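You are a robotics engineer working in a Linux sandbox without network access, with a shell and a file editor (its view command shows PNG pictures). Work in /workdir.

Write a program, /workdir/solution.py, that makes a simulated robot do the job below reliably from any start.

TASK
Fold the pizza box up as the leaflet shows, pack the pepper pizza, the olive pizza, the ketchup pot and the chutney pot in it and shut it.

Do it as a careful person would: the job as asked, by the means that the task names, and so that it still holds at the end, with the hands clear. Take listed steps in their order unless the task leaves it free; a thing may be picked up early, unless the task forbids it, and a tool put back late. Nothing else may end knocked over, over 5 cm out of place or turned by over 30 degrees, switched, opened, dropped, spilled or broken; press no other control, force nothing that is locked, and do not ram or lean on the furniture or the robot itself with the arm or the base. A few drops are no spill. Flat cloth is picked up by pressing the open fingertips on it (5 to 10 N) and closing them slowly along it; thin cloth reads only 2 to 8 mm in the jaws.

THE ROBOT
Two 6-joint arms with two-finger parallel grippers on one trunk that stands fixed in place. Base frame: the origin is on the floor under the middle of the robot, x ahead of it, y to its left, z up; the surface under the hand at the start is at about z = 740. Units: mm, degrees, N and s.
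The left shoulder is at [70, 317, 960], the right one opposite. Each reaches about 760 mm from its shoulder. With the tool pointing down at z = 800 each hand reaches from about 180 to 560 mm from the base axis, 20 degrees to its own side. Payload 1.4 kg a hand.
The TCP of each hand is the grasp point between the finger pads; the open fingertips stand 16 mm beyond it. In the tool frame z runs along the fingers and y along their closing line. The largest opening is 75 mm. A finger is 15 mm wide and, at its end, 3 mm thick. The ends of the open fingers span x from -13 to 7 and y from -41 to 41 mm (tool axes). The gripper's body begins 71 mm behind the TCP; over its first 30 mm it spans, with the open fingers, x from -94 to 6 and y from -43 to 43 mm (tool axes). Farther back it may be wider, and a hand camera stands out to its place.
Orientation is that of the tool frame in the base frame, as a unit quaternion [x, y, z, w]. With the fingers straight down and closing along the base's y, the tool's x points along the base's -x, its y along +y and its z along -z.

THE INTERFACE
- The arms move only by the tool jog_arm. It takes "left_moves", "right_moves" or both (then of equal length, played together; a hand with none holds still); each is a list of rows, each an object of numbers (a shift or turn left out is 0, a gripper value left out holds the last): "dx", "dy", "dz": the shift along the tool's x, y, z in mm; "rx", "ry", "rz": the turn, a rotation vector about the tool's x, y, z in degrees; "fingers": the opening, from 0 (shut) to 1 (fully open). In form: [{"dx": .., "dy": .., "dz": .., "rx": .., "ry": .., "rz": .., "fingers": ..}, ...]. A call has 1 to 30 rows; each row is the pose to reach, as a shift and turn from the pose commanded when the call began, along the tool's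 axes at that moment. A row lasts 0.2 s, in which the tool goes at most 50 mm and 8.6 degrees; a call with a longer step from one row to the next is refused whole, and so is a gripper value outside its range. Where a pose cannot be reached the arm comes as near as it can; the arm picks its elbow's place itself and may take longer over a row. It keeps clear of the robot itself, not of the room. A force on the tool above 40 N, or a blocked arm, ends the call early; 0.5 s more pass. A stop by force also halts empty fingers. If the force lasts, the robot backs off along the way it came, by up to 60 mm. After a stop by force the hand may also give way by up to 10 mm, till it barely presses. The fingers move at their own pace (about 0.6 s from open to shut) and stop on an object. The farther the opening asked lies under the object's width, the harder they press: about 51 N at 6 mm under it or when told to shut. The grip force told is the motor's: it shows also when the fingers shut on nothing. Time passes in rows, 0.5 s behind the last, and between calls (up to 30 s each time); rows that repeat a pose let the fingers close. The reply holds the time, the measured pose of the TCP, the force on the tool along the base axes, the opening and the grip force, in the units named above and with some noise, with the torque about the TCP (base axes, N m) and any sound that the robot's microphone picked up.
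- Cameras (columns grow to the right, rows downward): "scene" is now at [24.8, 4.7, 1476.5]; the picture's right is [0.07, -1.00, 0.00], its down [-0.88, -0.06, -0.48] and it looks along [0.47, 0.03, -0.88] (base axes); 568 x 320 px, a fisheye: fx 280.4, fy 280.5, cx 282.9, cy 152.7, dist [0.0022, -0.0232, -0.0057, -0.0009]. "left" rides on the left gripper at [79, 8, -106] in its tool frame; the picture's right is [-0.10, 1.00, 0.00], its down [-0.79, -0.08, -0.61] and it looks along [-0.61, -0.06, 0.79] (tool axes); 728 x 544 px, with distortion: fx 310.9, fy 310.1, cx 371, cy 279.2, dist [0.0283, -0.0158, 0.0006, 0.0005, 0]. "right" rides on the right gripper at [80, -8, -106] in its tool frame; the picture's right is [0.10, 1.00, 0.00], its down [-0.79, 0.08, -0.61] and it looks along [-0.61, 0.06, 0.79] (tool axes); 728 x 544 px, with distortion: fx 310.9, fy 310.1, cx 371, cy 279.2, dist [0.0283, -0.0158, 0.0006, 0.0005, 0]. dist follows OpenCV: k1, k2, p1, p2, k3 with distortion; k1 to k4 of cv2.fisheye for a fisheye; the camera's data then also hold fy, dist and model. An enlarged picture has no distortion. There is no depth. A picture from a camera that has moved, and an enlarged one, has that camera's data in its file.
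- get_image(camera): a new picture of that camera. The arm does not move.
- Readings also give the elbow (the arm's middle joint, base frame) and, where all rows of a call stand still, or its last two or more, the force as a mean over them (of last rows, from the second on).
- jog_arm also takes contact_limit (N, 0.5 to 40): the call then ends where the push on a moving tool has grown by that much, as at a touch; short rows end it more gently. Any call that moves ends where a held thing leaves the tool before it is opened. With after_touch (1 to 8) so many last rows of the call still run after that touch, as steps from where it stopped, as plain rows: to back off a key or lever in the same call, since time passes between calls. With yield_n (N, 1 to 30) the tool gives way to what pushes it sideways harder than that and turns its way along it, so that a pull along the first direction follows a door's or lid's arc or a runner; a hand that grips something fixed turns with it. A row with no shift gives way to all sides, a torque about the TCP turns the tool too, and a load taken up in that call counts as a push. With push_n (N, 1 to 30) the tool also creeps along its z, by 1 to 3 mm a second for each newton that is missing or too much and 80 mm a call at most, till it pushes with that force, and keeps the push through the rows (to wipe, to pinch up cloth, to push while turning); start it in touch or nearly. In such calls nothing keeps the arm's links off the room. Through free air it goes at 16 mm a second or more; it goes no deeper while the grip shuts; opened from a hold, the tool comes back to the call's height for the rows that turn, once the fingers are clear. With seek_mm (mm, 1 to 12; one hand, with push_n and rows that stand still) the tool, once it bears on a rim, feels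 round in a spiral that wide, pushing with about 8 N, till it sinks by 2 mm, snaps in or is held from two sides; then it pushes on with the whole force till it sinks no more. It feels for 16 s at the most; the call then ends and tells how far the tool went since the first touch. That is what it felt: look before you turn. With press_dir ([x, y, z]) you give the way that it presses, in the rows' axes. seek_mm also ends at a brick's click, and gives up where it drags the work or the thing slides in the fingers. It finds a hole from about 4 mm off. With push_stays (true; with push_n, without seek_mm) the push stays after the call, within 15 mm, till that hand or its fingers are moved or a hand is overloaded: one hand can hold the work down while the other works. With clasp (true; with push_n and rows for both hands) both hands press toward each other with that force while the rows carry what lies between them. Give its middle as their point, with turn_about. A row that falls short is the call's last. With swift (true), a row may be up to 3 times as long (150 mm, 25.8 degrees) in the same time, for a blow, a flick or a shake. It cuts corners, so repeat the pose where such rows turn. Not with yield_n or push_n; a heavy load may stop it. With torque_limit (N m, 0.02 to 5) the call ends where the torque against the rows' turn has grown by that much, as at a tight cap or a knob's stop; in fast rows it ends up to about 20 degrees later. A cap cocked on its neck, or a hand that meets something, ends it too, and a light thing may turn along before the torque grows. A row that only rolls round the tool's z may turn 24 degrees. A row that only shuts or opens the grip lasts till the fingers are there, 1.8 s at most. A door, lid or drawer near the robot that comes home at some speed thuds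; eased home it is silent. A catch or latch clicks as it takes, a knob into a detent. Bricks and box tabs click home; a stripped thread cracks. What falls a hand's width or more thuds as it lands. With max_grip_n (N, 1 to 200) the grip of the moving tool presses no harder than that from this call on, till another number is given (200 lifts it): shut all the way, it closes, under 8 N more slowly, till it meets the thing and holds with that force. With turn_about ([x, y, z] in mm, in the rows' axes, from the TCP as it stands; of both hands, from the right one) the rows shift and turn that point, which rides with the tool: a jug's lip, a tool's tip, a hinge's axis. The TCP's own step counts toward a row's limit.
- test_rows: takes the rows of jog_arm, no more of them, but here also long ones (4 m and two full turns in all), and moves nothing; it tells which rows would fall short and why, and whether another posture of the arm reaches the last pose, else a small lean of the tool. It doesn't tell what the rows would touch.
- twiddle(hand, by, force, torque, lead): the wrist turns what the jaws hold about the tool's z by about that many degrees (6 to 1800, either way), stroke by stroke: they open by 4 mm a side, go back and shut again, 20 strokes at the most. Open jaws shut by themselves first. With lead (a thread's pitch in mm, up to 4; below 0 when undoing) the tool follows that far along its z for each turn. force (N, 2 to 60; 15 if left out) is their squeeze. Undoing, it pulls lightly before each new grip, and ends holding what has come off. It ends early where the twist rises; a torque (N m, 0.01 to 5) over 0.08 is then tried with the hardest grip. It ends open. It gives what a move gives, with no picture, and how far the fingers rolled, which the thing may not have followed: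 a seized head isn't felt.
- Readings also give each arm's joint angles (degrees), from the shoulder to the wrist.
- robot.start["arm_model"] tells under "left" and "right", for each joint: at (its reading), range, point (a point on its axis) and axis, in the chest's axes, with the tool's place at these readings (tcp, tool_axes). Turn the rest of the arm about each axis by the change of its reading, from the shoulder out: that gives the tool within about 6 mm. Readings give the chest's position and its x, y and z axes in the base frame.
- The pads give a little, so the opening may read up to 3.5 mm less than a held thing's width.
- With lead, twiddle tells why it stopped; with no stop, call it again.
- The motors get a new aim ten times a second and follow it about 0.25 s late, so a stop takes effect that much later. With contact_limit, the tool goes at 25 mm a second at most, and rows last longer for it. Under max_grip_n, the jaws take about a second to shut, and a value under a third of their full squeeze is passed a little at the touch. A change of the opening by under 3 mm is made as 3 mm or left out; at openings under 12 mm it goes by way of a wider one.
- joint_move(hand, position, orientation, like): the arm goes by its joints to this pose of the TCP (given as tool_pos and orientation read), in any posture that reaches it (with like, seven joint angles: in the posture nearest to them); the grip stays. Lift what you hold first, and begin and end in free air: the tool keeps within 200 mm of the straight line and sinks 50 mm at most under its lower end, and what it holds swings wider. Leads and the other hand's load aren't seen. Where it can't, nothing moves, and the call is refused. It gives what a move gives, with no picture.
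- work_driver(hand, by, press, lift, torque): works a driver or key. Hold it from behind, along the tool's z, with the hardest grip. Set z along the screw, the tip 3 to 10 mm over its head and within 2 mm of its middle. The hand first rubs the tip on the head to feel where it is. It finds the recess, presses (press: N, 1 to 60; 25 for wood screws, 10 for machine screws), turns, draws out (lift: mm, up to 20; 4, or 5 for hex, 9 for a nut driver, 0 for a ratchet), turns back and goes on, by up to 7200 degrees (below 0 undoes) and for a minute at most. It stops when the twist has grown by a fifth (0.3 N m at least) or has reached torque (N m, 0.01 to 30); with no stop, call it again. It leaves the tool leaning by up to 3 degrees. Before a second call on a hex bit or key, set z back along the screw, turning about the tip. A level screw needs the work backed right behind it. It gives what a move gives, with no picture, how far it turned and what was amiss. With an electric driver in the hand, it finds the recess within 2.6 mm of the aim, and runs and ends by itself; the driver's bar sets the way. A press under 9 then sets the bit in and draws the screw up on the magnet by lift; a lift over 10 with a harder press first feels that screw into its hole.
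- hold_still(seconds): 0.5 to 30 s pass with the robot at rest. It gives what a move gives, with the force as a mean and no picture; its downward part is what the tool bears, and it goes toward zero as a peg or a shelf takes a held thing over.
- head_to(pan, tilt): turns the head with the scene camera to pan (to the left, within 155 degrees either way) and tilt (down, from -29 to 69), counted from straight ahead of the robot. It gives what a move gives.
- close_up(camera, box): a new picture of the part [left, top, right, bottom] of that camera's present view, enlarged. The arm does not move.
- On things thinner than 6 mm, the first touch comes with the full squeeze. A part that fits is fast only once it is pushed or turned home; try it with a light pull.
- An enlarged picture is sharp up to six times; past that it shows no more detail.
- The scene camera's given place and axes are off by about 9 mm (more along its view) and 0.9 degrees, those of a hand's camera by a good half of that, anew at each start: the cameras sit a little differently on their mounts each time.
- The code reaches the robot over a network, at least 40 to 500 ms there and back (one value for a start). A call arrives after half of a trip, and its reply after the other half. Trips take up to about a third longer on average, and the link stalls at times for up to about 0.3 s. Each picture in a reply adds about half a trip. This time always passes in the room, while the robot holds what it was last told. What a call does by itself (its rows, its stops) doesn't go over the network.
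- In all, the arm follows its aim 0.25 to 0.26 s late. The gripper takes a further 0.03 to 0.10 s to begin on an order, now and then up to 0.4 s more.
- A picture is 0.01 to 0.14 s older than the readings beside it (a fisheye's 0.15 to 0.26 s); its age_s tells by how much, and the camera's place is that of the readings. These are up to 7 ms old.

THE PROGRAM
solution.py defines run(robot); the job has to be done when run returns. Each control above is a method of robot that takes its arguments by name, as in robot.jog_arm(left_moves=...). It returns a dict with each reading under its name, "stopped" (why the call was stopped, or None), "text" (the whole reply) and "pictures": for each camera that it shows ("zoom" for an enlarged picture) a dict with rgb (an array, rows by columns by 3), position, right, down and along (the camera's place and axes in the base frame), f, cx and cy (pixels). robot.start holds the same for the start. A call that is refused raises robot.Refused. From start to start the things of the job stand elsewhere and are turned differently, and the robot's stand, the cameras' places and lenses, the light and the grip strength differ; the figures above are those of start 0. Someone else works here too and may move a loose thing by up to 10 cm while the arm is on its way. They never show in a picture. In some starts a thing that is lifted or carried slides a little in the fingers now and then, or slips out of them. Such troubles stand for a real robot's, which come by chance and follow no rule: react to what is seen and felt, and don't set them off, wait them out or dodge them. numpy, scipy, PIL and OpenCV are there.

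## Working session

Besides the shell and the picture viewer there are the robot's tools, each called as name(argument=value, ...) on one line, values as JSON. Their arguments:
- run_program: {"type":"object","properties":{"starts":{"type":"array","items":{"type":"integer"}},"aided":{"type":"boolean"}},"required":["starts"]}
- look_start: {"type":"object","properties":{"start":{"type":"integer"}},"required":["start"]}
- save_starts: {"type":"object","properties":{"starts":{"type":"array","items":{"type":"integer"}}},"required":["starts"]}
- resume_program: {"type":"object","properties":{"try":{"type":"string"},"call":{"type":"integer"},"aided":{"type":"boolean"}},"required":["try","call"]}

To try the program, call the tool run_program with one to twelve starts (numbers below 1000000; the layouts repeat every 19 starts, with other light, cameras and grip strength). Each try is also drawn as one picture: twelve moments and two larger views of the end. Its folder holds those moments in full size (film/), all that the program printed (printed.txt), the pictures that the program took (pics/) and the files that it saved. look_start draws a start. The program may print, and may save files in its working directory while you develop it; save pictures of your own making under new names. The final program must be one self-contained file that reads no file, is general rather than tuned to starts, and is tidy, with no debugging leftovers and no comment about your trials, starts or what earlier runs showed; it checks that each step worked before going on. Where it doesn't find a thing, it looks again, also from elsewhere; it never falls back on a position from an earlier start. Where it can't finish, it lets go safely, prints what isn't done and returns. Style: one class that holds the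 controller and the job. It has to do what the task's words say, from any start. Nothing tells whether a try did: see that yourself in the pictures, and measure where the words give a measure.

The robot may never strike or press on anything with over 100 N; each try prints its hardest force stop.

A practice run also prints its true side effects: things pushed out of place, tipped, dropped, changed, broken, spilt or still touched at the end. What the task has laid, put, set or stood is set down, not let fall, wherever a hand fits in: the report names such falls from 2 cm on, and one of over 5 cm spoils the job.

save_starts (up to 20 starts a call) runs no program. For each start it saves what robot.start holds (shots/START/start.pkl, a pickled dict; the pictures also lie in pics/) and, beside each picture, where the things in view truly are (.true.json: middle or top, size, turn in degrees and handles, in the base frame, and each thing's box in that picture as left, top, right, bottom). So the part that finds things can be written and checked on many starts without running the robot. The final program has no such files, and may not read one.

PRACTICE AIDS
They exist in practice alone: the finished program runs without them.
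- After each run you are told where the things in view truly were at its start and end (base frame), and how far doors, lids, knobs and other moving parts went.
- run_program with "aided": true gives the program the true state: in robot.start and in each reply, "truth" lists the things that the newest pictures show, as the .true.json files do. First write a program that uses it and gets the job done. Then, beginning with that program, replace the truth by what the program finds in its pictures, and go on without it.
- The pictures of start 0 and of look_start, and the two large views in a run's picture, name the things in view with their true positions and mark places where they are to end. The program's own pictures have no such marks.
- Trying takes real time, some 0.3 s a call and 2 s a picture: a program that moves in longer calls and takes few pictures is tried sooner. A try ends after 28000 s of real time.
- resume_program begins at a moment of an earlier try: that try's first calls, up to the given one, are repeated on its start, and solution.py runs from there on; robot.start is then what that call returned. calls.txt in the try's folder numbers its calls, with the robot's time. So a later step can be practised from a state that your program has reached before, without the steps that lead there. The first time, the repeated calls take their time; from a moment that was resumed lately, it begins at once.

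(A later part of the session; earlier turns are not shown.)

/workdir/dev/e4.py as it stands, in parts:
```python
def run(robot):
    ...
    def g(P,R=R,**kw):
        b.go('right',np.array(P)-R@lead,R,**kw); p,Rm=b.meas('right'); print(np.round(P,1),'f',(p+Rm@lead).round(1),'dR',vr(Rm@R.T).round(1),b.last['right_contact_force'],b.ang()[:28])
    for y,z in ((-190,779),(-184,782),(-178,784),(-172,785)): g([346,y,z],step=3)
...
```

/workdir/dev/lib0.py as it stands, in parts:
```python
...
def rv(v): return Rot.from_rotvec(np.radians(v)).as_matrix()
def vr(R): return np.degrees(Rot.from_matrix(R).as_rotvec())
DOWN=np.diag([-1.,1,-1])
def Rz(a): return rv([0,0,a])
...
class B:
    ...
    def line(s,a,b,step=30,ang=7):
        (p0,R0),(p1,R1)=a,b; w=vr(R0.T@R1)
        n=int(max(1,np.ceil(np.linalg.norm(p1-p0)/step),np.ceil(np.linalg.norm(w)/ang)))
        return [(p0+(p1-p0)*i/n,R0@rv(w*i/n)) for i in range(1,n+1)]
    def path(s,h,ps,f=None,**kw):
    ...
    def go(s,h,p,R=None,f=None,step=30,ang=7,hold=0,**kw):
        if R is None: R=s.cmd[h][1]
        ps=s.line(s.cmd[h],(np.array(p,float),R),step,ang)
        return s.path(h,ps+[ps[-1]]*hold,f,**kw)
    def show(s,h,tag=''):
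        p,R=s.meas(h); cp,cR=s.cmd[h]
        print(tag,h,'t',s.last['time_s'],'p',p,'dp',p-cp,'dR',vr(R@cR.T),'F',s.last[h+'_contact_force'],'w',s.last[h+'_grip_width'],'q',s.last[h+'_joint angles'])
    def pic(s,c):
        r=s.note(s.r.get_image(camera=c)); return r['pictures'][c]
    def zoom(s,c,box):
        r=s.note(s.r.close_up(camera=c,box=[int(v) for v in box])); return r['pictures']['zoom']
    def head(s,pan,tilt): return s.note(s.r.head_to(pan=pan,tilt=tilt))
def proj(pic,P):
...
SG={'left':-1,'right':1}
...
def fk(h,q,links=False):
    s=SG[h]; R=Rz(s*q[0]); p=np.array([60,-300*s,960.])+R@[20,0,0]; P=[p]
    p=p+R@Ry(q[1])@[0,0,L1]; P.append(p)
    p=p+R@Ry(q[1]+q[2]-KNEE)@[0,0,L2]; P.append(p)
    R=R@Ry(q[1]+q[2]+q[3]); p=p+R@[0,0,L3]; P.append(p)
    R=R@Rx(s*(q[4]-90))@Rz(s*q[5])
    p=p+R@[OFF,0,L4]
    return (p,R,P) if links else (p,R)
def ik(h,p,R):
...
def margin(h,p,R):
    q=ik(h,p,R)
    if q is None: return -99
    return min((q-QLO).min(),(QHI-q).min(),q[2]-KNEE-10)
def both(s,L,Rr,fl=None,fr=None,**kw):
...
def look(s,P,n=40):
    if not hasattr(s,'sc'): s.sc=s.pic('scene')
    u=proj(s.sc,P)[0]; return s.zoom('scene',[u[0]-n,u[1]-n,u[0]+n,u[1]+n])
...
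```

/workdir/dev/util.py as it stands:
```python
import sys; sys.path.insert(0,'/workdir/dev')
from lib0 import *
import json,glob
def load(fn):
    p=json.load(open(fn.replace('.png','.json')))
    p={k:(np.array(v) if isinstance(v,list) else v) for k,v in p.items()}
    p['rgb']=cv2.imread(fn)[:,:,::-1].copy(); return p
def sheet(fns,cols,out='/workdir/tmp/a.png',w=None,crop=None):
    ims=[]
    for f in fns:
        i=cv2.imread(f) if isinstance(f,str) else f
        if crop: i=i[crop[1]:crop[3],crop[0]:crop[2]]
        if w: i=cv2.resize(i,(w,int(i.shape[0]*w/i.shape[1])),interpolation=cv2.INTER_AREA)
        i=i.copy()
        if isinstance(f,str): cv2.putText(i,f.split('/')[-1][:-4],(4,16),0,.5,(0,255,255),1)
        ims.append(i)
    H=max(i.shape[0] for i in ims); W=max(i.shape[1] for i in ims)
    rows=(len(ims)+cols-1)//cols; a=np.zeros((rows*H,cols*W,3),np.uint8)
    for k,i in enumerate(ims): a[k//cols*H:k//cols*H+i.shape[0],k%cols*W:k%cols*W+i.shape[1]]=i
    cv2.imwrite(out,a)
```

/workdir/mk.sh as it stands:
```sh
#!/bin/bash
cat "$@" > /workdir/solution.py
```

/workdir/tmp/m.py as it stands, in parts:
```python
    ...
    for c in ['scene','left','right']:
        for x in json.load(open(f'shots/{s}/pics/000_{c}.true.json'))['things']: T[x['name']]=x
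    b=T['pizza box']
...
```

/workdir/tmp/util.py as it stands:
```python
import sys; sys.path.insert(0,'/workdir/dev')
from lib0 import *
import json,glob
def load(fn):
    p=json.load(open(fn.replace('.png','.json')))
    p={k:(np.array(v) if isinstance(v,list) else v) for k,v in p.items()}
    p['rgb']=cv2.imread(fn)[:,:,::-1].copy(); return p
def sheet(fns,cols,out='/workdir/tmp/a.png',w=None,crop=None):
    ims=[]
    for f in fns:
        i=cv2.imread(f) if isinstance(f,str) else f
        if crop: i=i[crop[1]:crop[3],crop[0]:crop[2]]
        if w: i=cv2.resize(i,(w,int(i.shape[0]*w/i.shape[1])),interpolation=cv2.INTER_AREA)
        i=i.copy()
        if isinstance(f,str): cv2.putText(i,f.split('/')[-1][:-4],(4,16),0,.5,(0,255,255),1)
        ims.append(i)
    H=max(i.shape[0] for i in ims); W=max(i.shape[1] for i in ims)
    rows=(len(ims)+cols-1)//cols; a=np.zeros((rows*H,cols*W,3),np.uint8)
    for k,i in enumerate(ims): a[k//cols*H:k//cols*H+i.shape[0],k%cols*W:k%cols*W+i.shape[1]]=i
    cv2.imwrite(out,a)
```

View /workdir/tmp/b.png

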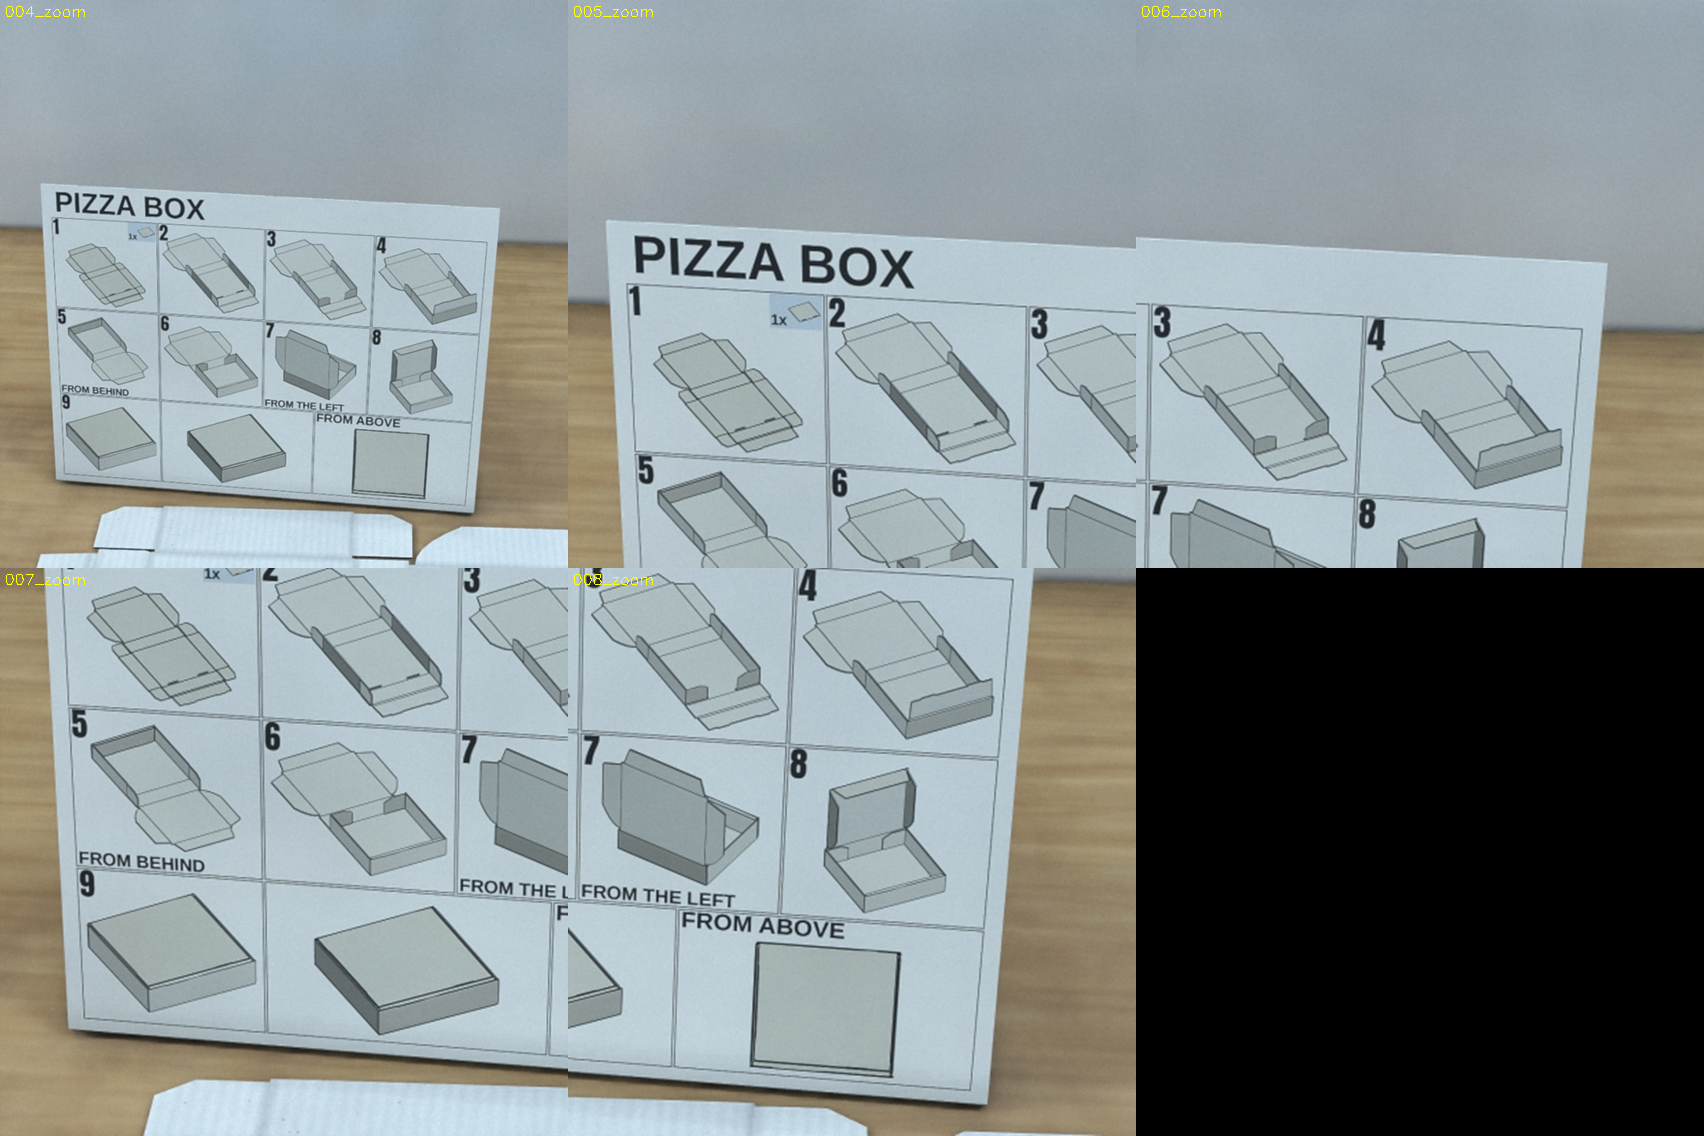

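```bash
cd /workdir && cat >> dev/lib0.py <<'EOF'
def jq(s,h):
    q=ik(h,*s.cmd[h]); return q
def jpath(s,h,q1,step=40,ang=7.5):
    q0=jq(s,h); n=1
    while True:
        ps=[fk(h,q0+(q1-q0)*i/n) for i in range(n+1)]
        if all(np.linalg.norm(a[0]-b[0])<step and np.linalg.norm(vr(a[1].T@b[1]))<ang for a,b in zip(ps,ps[1:])): return ps[1:]
        n+=1
B.jpath=jpath
EOF
cat > dev/e5.py <<'EOF'
def run(robot):
    b=B(robot); t0=time.time()
    park={h:np.array([-75,0,95,85,90,0.]) for h in SG}
    up={h:b.line(b.cmd[h],(np.array([*b.cmd[h][0][:2],max(b.cmd[h][0][2],1020)]),b.cmd[h][1])) for h in SG}
    b.both(up['left'],up['right'])
    b.both(b.jpath('left',park['left']),b.jpath('right',park['right']))
    out=[]
    def rec(tag,pic): out.append((tag,{k:v for k,v in pic.items() if k!='rgb'},{k:v for k,v in b.last.items() if k not in('pictures','text','truth')},dict(b.T)))
    for pan,tilt in ((30,52),(-30,52),(-10,62)):
        b.head(pan,tilt); robot.hold_still(seconds=.5); p=b.pic('scene'); rec('scene',p)
    box=b.T['pizza box']; c=np.array(box['centre']); M=Rz(box['yaw'])
    for P,n in (([0,0,0],75),([0,-80,0],47),([0,200,0],60)):
        u=proj(p,c+M@P)[0]; u=np.clip(u,[n,n],[568-n,320-n]); rec('zoom',b.zoom('scene',[u[0]-n,u[1]-n,u[0]+n,u[1]+n]))
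    rng=np.random.default_rng(int(c[0]))
    for h in ('right','left'):
        done=0
        for k in range(3000):
            P=c+M@[rng.uniform(-60,40)*-1,rng.uniform(-140,60),0]; P[2]=rng.uniform(830,880)
            R=rv([rng.uniform(-40,40),rng.uniform(-40,40),0])@Rz(rng.uniform(-180,180))@DOWN
            if margin(h,P,R)<8: continue
            q=ik(h,P,R); _,_,L=fk(h,q,True)
            left=-M[:,0]
            if max((x-c)@left-.6*(x[2]-740) for x in (L[3],P+R@[80,0,-118],P+R@[-90,0,-70]))>60: continue
            cam=P+R@[80,0,-110]; al=R@[-.61,0,.79]
            if al[2]>-.6 or cam[2]<880 or cam[0]<230: continue
            hit=M.T@(cam+al*(743-cam[2])/al[2]-c)
            if abs(hit[0])>70 or not -150<hit[1]<80: continue
            hi=P+[0,0,120]
            if margin(h,hi,R)<3: continue
            b.path(h,b.jpath(h,ik(h,hi,R))); b.go(h,P,R,hold=3); rec(h,b.pic(h))
            if done==0: rec('zoom',b.look(P,45))
            b.go(h,hi,R); done+=1
            if done==5: break
        b.path(h,b.jpath(h,park[h]))
    pickle.dump(out,open('out.pkl','wb')); print('time',b.last['time_s'],time.time()-t0)
EOF
./mk.sh dev/lib0.py dev/e5.py; python -c "
import sys; sys.path.insert(0,'dev')
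from lib0 import *
for h in SG: print(fk(h,np.array([-75,0,95,85,90,0.])))
"
```

```text
(array([ 118.32,  517.67, 1022.17]), array([[-0.26, -0.97,  0.  ],
       [-0.97,  0.26,  0.  ],
       [-0.  ,  0.  , -1.  ]]))
(array([ 118.32, -517.67, 1022.17]), array([[-0.26,  0.97,  0.  ],
       [ 0.97,  0.26, -0.  ],
       [-0.  ,  0.  , -1.  ]]))
```

run_program(starts=[2,3,6,8], aided=true)

```text
start 2: the program ran to its end; ended at 114 s after 58 calls; force stops 0; side effects: none; picture: runs/014_start2/film.png
truly, at the start (base frame, mm): pizza box middle [480.0, -288.0, 741.0], turned 166.0 degrees; pepper pizza middle [434.0, 250.0, 755.0], turned 25.0 degrees; pizza box inside top [479.0, -290.0, 743.0], turned 166.0 degrees; olive pizza middle [473.0, 173.0, 755.0], turned 29.0 degrees; ketchup pot middle [487.0, 60.0, 760.0], turned 27.0 degrees; chutney pot middle [555.0, 94.0, 760.0], turned 27.0 degrees; pizza box right front ear middle [387.0, -138.0, 741.0], turned to -0.0 degrees (shut 90.0, open 0.0); pizza box right side middle [357.0, -257.0, 741.0], turned to 0.0 degrees (shut 90.0, open 0.0); pizza box right back ear middle [327.0, -375.0, 741.0], turned to 0.0 degrees (shut 90.0, open 0.0); pizza box front wall middle [510.0, -170.0, 741.0], turned to -0.0 degrees (shut 90.0, open 0.0); pizza box wall top middle [517.0, -143.0, 741.0], turned to -0.0 degrees (shut 90.0, open 0.0); pizza box inner wall middle [524.0, -116.0, 741.0], turned to 0.0 degrees (shut 90.0, open 0.0); blue t-shirt middle [563.0, 499.0, 772.0], its own corners (two of the hem, then the upper outer ends) [[484.0, 495.0, 741.0], [556.0, 503.0, 741.0], [612.0, 401.0, 741.0], [508.0, 576.0, 741.0]], the middle of its top edge [647.0, 477.0, 745.0], 20%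 lying open; pizza box back wall middle [450.0, -406.0, 741.0], turned to -0.0 degrees (shut 90.0, open 0.0); pizza box right lid wing middle [307.0, -494.0, 741.0], turned to 0.0 degrees (shut 90.0, open 0.0); pizza box left front ear middle [633.0, -200.0, 741.0], turned to -0.0 degrees (shut 90.0, open 0.0)
truly, at the end (base frame, mm): pizza box middle [480.0, -288.0, 741.0], turned 166.0 degrees; pepper pizza middle [434.0, 250.0, 755.0], turned 25.0 degrees; pizza box inside top [479.0, -290.0, 743.0], turned 166.0 degrees; olive pizza middle [473.0, 173.0, 755.0], turned 29.0 degrees; ketchup pot middle [487.0, 60.0, 760.0], turned 27.0 degrees; chutney pot middle [555.0, 94.0, 760.0], turned 27.0 degrees; pizza box right lid wing middle [307.0, -494.0, 741.0], turned to 0.0 degrees (shut 90.0, open 0.0); pizza box right back ear middle [327.0, -375.0, 741.0], turned to 0.0 degrees (shut 90.0, open 0.0); pizza box lid flap middle [394.0, -628.0, 741.0], turned to 0.0 degrees (shut 90.0, open 0.0); pizza box lid middle [421.0, -519.0, 741.0], turned to 0.0 degrees (shut 90.0, open 0.0)
truly, parts that move: pizza box right front ear turns from 90 (shut) to 0 (open) degrees: -0 at the start, -0 to -0 on the way, -0 at the end; pizza box right side turns from 90 (shut) to 0 (open) degrees: 0 at the start, 0 to 0 on the way, 0 at the end; pizza box right back ear turns from 90 (shut) to 0 (open) degrees: 0 at the start, 0 to 0 on the way, 0 at the end; pizza box front wall turns from 90 (shut) to 0 (open) degrees: -0 at the start, -0 to -0 on the way, -0 at the end; pizza box wall top turns from 90 (shut) to 0 (open) degrees: -0 at the start, -0 to -0 on the way, -0 at the end; pizza box inner wall turns from 90 (shut) to 0 (open) degrees: 0 at the start, 0 to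 0 on the way, 0 at the end; pizza box back wall turns from 90 (shut) to 0 (open) degrees: -0 at the start, -0 to -0 on the way, -0 at the end; pizza box right lid wing turns from 90 (shut) to 0 (open) degrees: 0 at the start, 0 to 0 on the way, 0 at the end
time 114.3 79.33119893074036

start 3: the program ran to its end; ended at 119 s after 59 calls; force stops 0; side effects: none; picture: runs/014_start3/film.png
truly, at the start (base frame, mm): pizza box middle [327.0, -98.0, 741.0], turned 120.0 degrees; pepper pizza middle [608.0, 298.0, 755.0], turned -3.0 degrees; pizza box inside top [326.0, -99.0, 743.0], turned 120.0 degrees; olive pizza middle [608.0, 212.0, 755.0], turned 1.0 degrees; ketchup pot middle [569.0, 105.0, 760.0], turned -1.0 degrees; chutney pot middle [645.0, 104.0, 760.0], turned -1.0 degrees; pizza box right side middle [264.0, 12.0, 741.0], turned to 0.0 degrees (shut 90.0, open 0.0); pizza box right back ear middle [159.0, -49.0, 741.0], turned to 0.0 degrees (shut 90.0, open 0.0); pizza box back wall middle [222.0, -159.0, 741.0], turned to -0.0 degrees (shut 90.0, open 0.0); pizza box right front ear middle [370.0, 73.0, 741.0], turned to -0.0 degrees (shut 90.0, open 0.0); pizza box front wall middle [433.0, -37.0, 741.0], turned to -0.0 degrees (shut 90.0, open 0.0); pizza box wall top middle [457.0, -22.0, 741.0], turned to -0.0 degrees (shut 90.0, open 0.0); pizza box left side middle [391.0, -207.0, 741.0], turned to 0.0 degrees (shut 90.0, open 0.0); pizza box inner wall middle [481.0, -8.0, 741.0], turned to 0.0 degrees (shut 90.0, open 0.0); pizza box left back ear middle [286.0, -268.0, 741.0], turned to 0.0 degrees (shut 90.0, open 0.0); pizza box lid middle [121.0, -217.0, 741.0], turned to 0.0 degrees (shut 90.0, open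 0.0)
truly, at the end (base frame, mm): pizza box middle [327.0, -98.0, 741.0], turned 120.0 degrees; pepper pizza middle [608.0, 298.0, 755.0], turned -3.0 degrees; pizza box inside top [326.0, -99.0, 743.0], turned 120.0 degrees; olive pizza middle [608.0, 212.0, 755.0], turned 1.0 degrees; ketchup pot middle [569.0, 105.0, 760.0], turned -1.0 degrees; chutney pot middle [645.0, 104.0, 760.0], turned -1.0 degrees; pizza box left lid wing middle [177.0, -320.0, 741.0], turned to 0.0 degrees (shut 90.0, open 0.0); pizza box left back ear middle [286.0, -268.0, 741.0], turned to 0.0 degrees (shut 90.0, open 0.0); pizza box lid middle [121.0, -217.0, 741.0], turned to 0.0 degrees (shut 90.0, open 0.0)
truly, parts that move: pizza box right side turns from 90 (shut) to 0 (open) degrees: 0 at the start, 0 to 0 on the way, 0 at the end; pizza box right back ear turns from 90 (shut) to 0 (open) degrees: 0 at the start, 0 to 0 on the way, 0 at the end; pizza box back wall turns from 90 (shut) to 0 (open) degrees: -0 at the start, -0 to -0 on the way, -0 at the end; pizza box right front ear turns from 90 (shut) to 0 (open) degrees: -0 at the start, -0 to -0 on the way, -0 at the end; pizza box front wall turns from 90 (shut) to 0 (open) degrees: -0 at the start, -0 to -0 on the way, -0 at the end; pizza box wall top turns from 90 (shut) to 0 (open) degrees: -0 at the start, -0 to -0 on the way, -0 at the end; pizza box left side turns from 90 (shut) to 0 (open) degrees: 0 at the start, 0 to 0 on the way, 0 at the end; pizza box inner wall turns from 90 (shut) to 0 (open) degrees: 0 at the start, 0 to 0 on the way, 0 at the end
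time 118.5 83.93914270401001

start 6: the program ran to its end; ended at 123 s after 63 calls; force stops 0; side effects: none; picture: runs/014_start6/film.png
truly, at the start (base frame, mm): pizza box middle [341.0, -292.0, 741.0], turned 178.0 degrees; pepper pizza middle [463.0, 51.0, 755.0], turned 167.0 degrees; pizza box inside top [341.0, -294.0, 743.0], turned 178.0 degrees; olive pizza middle [480.0, 136.0, 755.0], turned 171.0 degrees; ketchup pot middle [538.0, 235.0, 760.0], turned 169.0 degrees; chutney pot middle [463.0, 249.0, 760.0], turned 169.0 degrees; pizza box wall top middle [345.0, -142.0, 741.0], turned to -0.0 degrees (shut 90.0, open 0.0); pizza box front wall middle [344.0, -171.0, 741.0], turned to -0.0 degrees (shut 90.0, open 0.0); pizza box inner wall middle [346.0, -114.0, 741.0], turned to 0.0 degrees (shut 90.0, open 0.0); pizza box right front ear middle [218.0, -166.0, 741.0], turned to -0.0 degrees (shut 90.0, open 0.0); blue t-shirt middle [463.0, 499.0, 772.0], its own corners (two of the hem, then the upper outer ends) [[384.0, 495.0, 741.0], [456.0, 503.0, 741.0], [512.0, 401.0, 741.0], [408.0, 576.0, 741.0]], the middle of its top edge [547.0, 477.0, 745.0], 20% lying open; pizza box right side middle [214.0, -289.0, 741.0], turned to 0.0 degrees (shut 90.0, open 0.0); pizza box left front ear middle [471.0, -173.0, 741.0], turned to -0.0 degrees (shut 90.0, open 0.0); pizza box left side middle [467.0, -296.0, 741.0], turned to 0.0 degrees (shut 90.0, open 0.0); pizza box back wall middle [337.0, -414.0, 741.0], turned to -0.0 degrees (shut 90.0, open 0.0); pizza box right back ear middle [211.0, -410.0, 741.0], turned to 0.0 degrees (shut 90.0, open 0.0)
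truly, at the end (base frame, mm): pizza box middle [341.0, -292.0, 741.0], turned 178.0 degrees; pepper pizza middle [463.0, 51.0, 755.0], turned 167.0 degrees; pizza box inside top [341.0, -294.0, 743.0], turned 178.0 degrees; olive pizza middle [480.0, 136.0, 755.0], turned 171.0 degrees; ketchup pot middle [538.0, 235.0, 760.0], turned 169.0 degrees; chutney pot middle [463.0, 249.0, 760.0], turned 169.0 degrees; pizza box right lid wing middle [217.0, -531.0, 741.0], turned to 0.0 degrees (shut 90.0, open 0.0); pizza box right back ear middle [211.0, -410.0, 741.0], turned to 0.0 degrees (shut 90.0, open 0.0); pizza box lid middle [334.0, -530.0, 741.0], turned to 0.0 degrees (shut 90.0, open 0.0); pizza box back wall middle [337.0, -414.0, 741.0], turned to -0.0 degrees (shut 90.0, open 0.0); pizza box lid flap middle [331.0, -642.0, 741.0], turned to 0.0 degrees (shut 90.0, open 0.0); pizza box right side middle [214.0, -289.0, 741.0], turned to 0.0 degrees (shut 90.0, open 0.0); blue t-shirt middle [463.0, 499.0, 772.0], its own corners (two of the hem, then the upper outer ends) [[384.0, 495.0, 741.0], [456.0, 503.0, 741.0], [512.0, 401.0, 741.0], [408.0, 576.0, 741.0]], the middle of its top edge [547.0, 477.0, 745.0], 20% lying open; pizza box left lid wing middle [451.0, -537.0, 741.0], turned to 0.0 degrees (shut 90.0, open 0.0)
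truly, parts that move: pizza box wall top turns from 90 (shut) to 0 (open) degrees: -0 at the start, -0 to -0 on the way, -0 at the end; pizza box front wall turns from 90 (shut) to 0 (open) degrees: -0 at the start, -0 to -0 on the way, -0 at the end; pizza box inner wall turns from 90 (shut) to 0 (open) degrees: 0 at the start, 0 to 0 on the way, 0 at the end; pizza box right front ear turns from 90 (shut) to 0 (open) degrees: -0 at the start, -0 to -0 on the way, -0 at the end; pizza box right side turns from 90 (shut) to 0 (open) degrees: 0 at the start, 0 to 0 on the way, 0 at the end; pizza box left front ear turns from 90 (shut) to 0 (open) degrees: -0 at the start, -0 to -0 on the way, -0 at the end; pizza box left side turns from 90 (shut) to 0 (open) degrees: 0 at the start, 0 to 0 on the way, 0 at the end; pizza box back wall turns from 90 (shut) to 0 (open) degrees: -0 at the start, -0 to -0 on the way, -0 at the end
time 122.6 88.12385249137878

start 8: the program ran to its end; ended at 102 s after 60 calls; force stops 0; side effects: none; picture: runs/014_start8/film.png
truly, at the start (base frame, mm): pizza box middle [340.0, -9.0, 741.0], turned 137.0 degrees; pepper pizza middle [720.0, -13.0, 755.0], turned 178.0 degrees; pizza box inside top [338.0, -10.0, 743.0], turned 137.0 degrees; olive pizza middle [719.0, 73.0, 755.0], turned -178.0 degrees; ketchup pot middle [757.0, 181.0, 760.0], turned -180.0 degrees; chutney pot middle [681.0, 181.0, 760.0], turned -180.0 degrees; pizza box back wall middle [256.0, -98.0, 741.0], turned to -0.0 degrees (shut 90.0, open 0.0); pizza box left back ear middle [349.0, -184.0, 741.0], turned to 0.0 degrees (shut 90.0, open 0.0); pizza box left side middle [432.0, -96.0, 741.0], turned to 0.0 degrees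 (shut 90.0, open 0.0); pizza box lid middle [177.0, -183.0, 741.0], turned to 0.0 degrees (shut 90.0, open 0.0); pizza box left lid wing middle [259.0, -265.0, 741.0], turned to 0.0 degrees (shut 90.0, open 0.0); pizza box right front ear middle [331.0, 167.0, 741.0], turned to -0.0 degrees (shut 90.0, open 0.0); pizza box right back ear middle [164.0, -11.0, 741.0], turned to 0.0 degrees (shut 90.0, open 0.0); pizza box right side middle [247.0, 77.0, 741.0], turned to 0.0 degrees (shut 90.0, open 0.0); pizza box right lid wing middle [89.0, -106.0, 741.0], turned to 0.0 degrees (shut 90.0, open 0.0); box leaflet middle [530.0, -304.0, 873.0], turned -144.0 degrees
truly, at the end (base frame, mm): pizza box middle [340.0, -9.0, 741.0], turned 137.0 degrees; pepper pizza middle [720.0, -13.0, 755.0], turned 178.0 degrees; pizza box inside top [338.0, -10.0, 743.0], turned 137.0 degrees; olive pizza middle [719.0, 73.0, 755.0], turned -178.0 degrees; ketchup pot middle [757.0, 181.0, 760.0], turned -180.0 degrees; chutney pot middle [681.0, 181.0, 760.0], turned -180.0 degrees; pizza box left lid wing middle [259.0, -265.0, 741.0], turned to 0.0 degrees (shut 90.0, open 0.0)
truly, parts that move: pizza box back wall turns from 90 (shut) to 0 (open) degrees: -0 at the start, -0 to -0 on the way, -0 at the end; pizza box left back ear turns from 90 (shut) to 0 (open) degrees: 0 at the start, 0 to 0 on the way, 0 at the end; pizza box left side turns from 90 (shut) to 0 (open) degrees: 0 at the start, 0 to 0 on the way, 0 at the end; pizza box lid turns from 90 (shut) to 0 (open) degrees: 0 at the start, 0 to 0 on the way, 0 at the end; pizza box left lid wing turns from 90 (shut) to 0 (open) degrees: 0 at the start, 0 to 0 on the way, 0 at the end; pizza box right front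 ear turns from 90 (shut) to 0 (open) degrees: -0 at the start, -0 to -0 on the way, -0 at the end; pizza box right back ear turns from 90 (shut) to 0 (open) degrees: 0 at the start, 0 to 0 on the way, 0 at the end; pizza box right side turns from 90 (shut) to 0 (open) degrees: 0 at the start, 0 to 0 on the way, 0 at the end
time 102.5 75.32235074043274
```

```bash
ls /workdir/runs
```

```text
002_start0
003_start0
004_start0
005_start0
006_start0
007_start0
008_start0
009_start0
010_start0
011_start0
012_start0
013_start0
014_start2
014_start3
014_start6
014_start8
```

```bash
cd /workdir && cd tmp && cat > td.py <<'EOF'
from util import *
def topdown(p,z=741,x0=-100,x1=1100,y0=-900,y1=800,s=3):
    X,Y=np.meshgrid(np.arange(x1,x0,-s),np.arange(y1,y0,-s),indexing='ij')
    P=np.stack([X.ravel(),Y.ravel(),np.full(X.size,z)],1); u=proj(p,P).astype(np.float32).reshape(*X.shape,2)
    return cv2.remap(p['rgb'][:,:,::-1],u[...,0],u[...,1],cv2.INTER_LINEAR)
def grid(a,x1=1100,y1=800,s=3):
    a=a.copy()
    for x in range(0,1100,200):
        for y in range(-800,800,200): cv2.circle(a,(int((y1-y)/s),int((x1-x)/s)),2,(0,0,255),-1)
    for y in (300,-300): cv2.circle(a,(int((y1-y)/s),int((x1-60)/s)),int(560/s),(0,160,0),1)
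    return a
if __name__=='__main__':
    ims=[]
    for st in (2,3,6,8):
        f=sorted(glob.glob(f'/workdir/runs/014_start{st}/pics/*scene.png'))
        ims.append(grid(topdown(load(f[-1]))))
    sheet(ims,2)
EOF
python td.py
```

```text
(no output)
```

View /workdir/tmp/a.png

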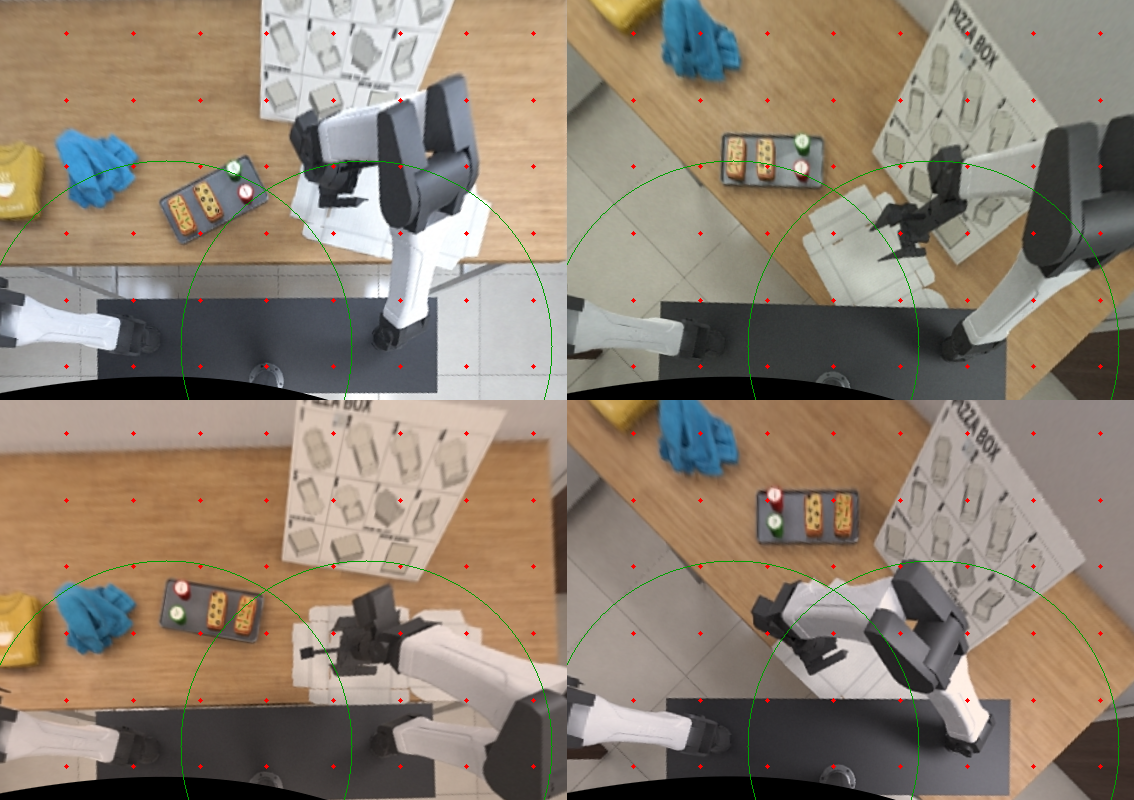

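```bash
cd /workdir/tmp && cat > td2.py <<'EOF'
from td import *
half=[(93,-199),(96.5,-147),(100.7,-147),(103,-152),(151.7,-140),(151.7,140),(103,149),(97,149),(137,195),(137,305),(97,322),(90,330),(79,371)]
out=np.array([(x,y,0) for x,y in half]+[(-x,y,0) for x,y in half[::-1]])
ims=[];s=3.5
for st in range(19):
    f=f'/workdir/shots/{st}/pics/000_scene.png'; T={t['name']:t for t in json.load(open(f.replace('.png','.true.json')))['things']}
    a=grid(topdown(load(f),x0=-50,x1=950,y0=-750,y1=600,s=s),950,600,s)
    for side in ('left','right'):
        T.update({t['name']:t for t in json.load(open(f.replace('scene.png',side+'.true.json')))['things']})
    b=T['pizza box']; P=np.array(b['centre'])+out@Rz(b['yaw']).T
    cv2.polylines(a,[np.stack([(600-P[:,1])/s,(950-P[:,0])/s],1).astype(np.int32)],True,(255,0,0),1)
    cv2.putText(a,str(st),(5,25),0,.8,(0,255,255),2); ims.append(a)
    print(st,[(n[:6],T[n]['centre'][:2],T[n].get('yaw')) for n in T if n in('blue t-shirt','box leaflet') or 'tray' in n])
sheet(ims,5)
EOF
python td2.py
```

```text
0 []
1 [('blue t', [413.0, 549.0], None)]
2 [('blue t', [563.0, 499.0], None)]
3 []
4 [('servin', [550.0, 107.0], -135.0)]
5 []
6 [('blue t', [463.0, 499.0], None)]
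7 []
8 [('box le', [530.0, -304.0], -144.0)]
9 [('box le', [468.0, -375.0], -130.0)]
10 [('servin', [502.0, 132.0], 109.0)]
11 []
12 []
13 []
14 [('blue t', [513.0, 549.0], None)]
15 []
16 [('servin', [576.0, 187.0], 138.0)]
17 [('blue t', [513.0, 449.0], None)]
18 []
```

View /workdir/tmp/a.png

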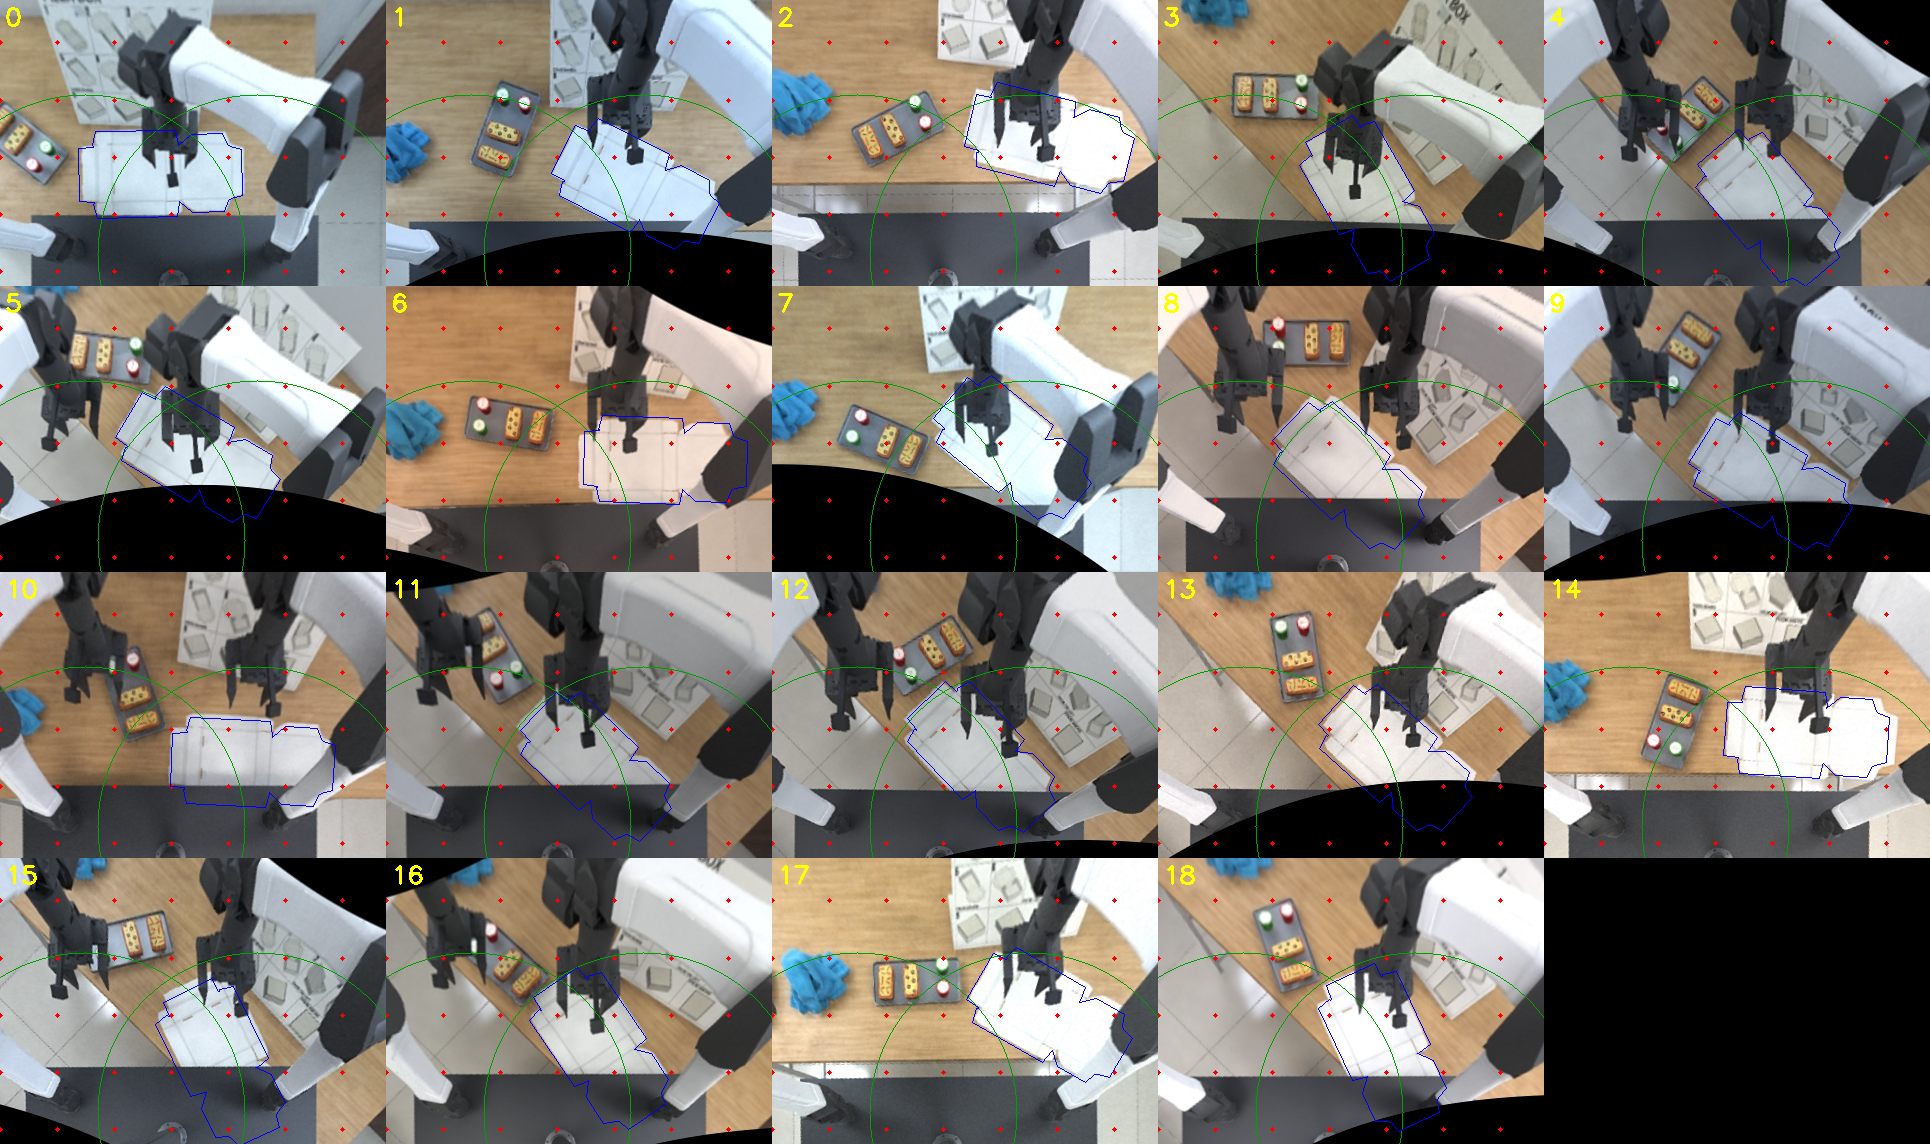

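```bash
cd /workdir/tmp && cat > k2.py <<'EOF'
from util import *
def jac(h,q):
    p,R=fk(h,q); J=np.zeros((6,6))
    for i in range(6):
        d=np.zeros(6); d[i]=1e-3; p1,R1=fk(h,q+d); J[:3,i]=(p1-p)/np.radians(1e-3)/1000; J[3:,i]=vr(R1@R.T)/1e-3
    return J
D=[]
for f in sorted(glob.glob('/workdir/runs/01[0-3]*/log.pkl')):
    for cmd,r in pickle.load(open(f,'rb')):
        for h in SG:
            q=np.delete(r[h+'_joint angles'],2); qc=ik(h,*cmd[h])
            if qc is None: continue
            tau=jac(h,q).T@np.r_[r[h+'_contact_force'],r[h+'_wrist_torque']]
            D.append(np.r_[h=='left',q-qc,tau])
D=np.array(D); print(D.shape)
import matplotlib; matplotlib.use('Agg'); import matplotlib.pyplot as pl
f,ax=pl.subplots(2,3,figsize=(12,7))
for i in range(6):
    a=ax.flat[i]; a.scatter(D[:,1+i],D[:,7+i],c=D[:,0],s=8,cmap='cool'); a.grid(); k=np.polyfit(np.radians(D[:,1+i]),D[:,7+i],1); a.set_title(f'J{i+1} k={k[0]:.1f}')
pl.tight_layout(); pl.savefig('a.png',dpi=80)
EOF
python k2.py 2>&1 | tail -3
```

```text
    import matplotlib; matplotlib.use('Agg'); import matplotlib.pyplot as pl
    ^^^^^^^^^^^^^^^^^
ModuleNotFoundError: No module named 'matplotlib'
```

```bash
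cd /workdir/tmp && cat >> ../dev/util.py <<'EOF'
def scatter(x,y,c=None,title='',W=400,H=300):
    a=np.full((H,W,3),255,np.uint8); x=np.array(x,float); y=np.array(y,float)
    lo=np.array([x.min(),y.min()]); hi=np.array([x.max(),y.max()])+1e-9
    def px(u,v): return int(20+(u-lo[0])/(hi[0]-lo[0])*(W-40)),int(H-20-(v-lo[1])/(hi[1]-lo[1])*(H-50))
    cv2.line(a,px(0,lo[1]),px(0,hi[1]),(200,200,200)); cv2.line(a,px(lo[0],0),px(hi[0],0),(200,200,200))
    for i in range(len(x)): cv2.circle(a,px(x[i],y[i]),2,[(200,0,0),(0,0,220),(0,150,0),(0,150,200),(150,0,150)][0 if c is None else int(c[i])%5],-1)
    cv2.putText(a,f'{title} x[{lo[0]:.2f},{hi[0]:.2f}] y[{lo[1]:.2f},{hi[1]:.2f}]',(4,16),0,.42,(0,0,0),1); return a
EOF
sed -i '/^import matplotlib/,$d' k2.py && cat >> k2.py <<'EOF'
sheet([scatter(D[:,1+i],D[:,7+i],D[:,0],f'J{i+1} k={np.polyfit(np.radians(D[:,1+i]),D[:,7+i],1)[0]:.1f}') for i in range(6)],3)
EOF
python k2.py
```

```text
(120, 13)
```

View /workdir/tmp/a.png

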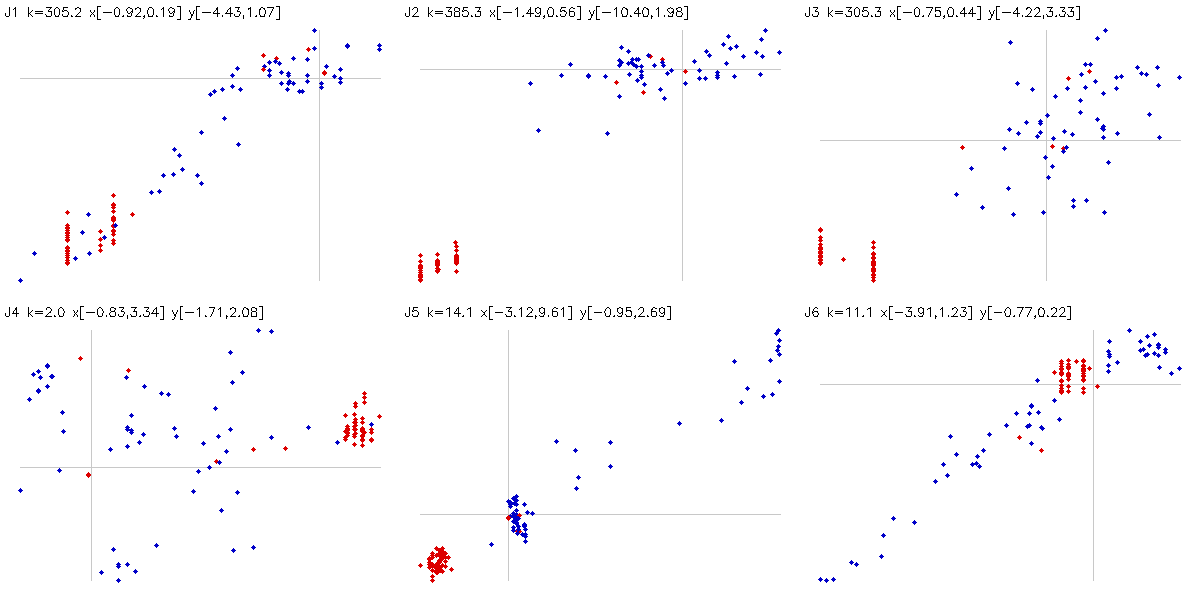

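```bash
cd /workdir/tmp && python -c "
from util import *
f=[]
for st in (2,3,6,8):
    a=sorted(glob.glob(f'/workdir/runs/014_start{st}/pics/*.png'))[3:]
    z=[x for x in a if 'zoom' in x]; r=[x for x in a if 'right' in x]; l=[x for x in a if 'left' in x]
    f+=[z[0],r[0],r[2],l[0] if l else r[3]]
ims=[cv2.resize(cv2.imread(x),(480,360) if 'zoom' not in x else (360,360),interpolation=cv2.INTER_AREA) for x in f]
sheet(ims,4)
"
```

```text
(no output)
```

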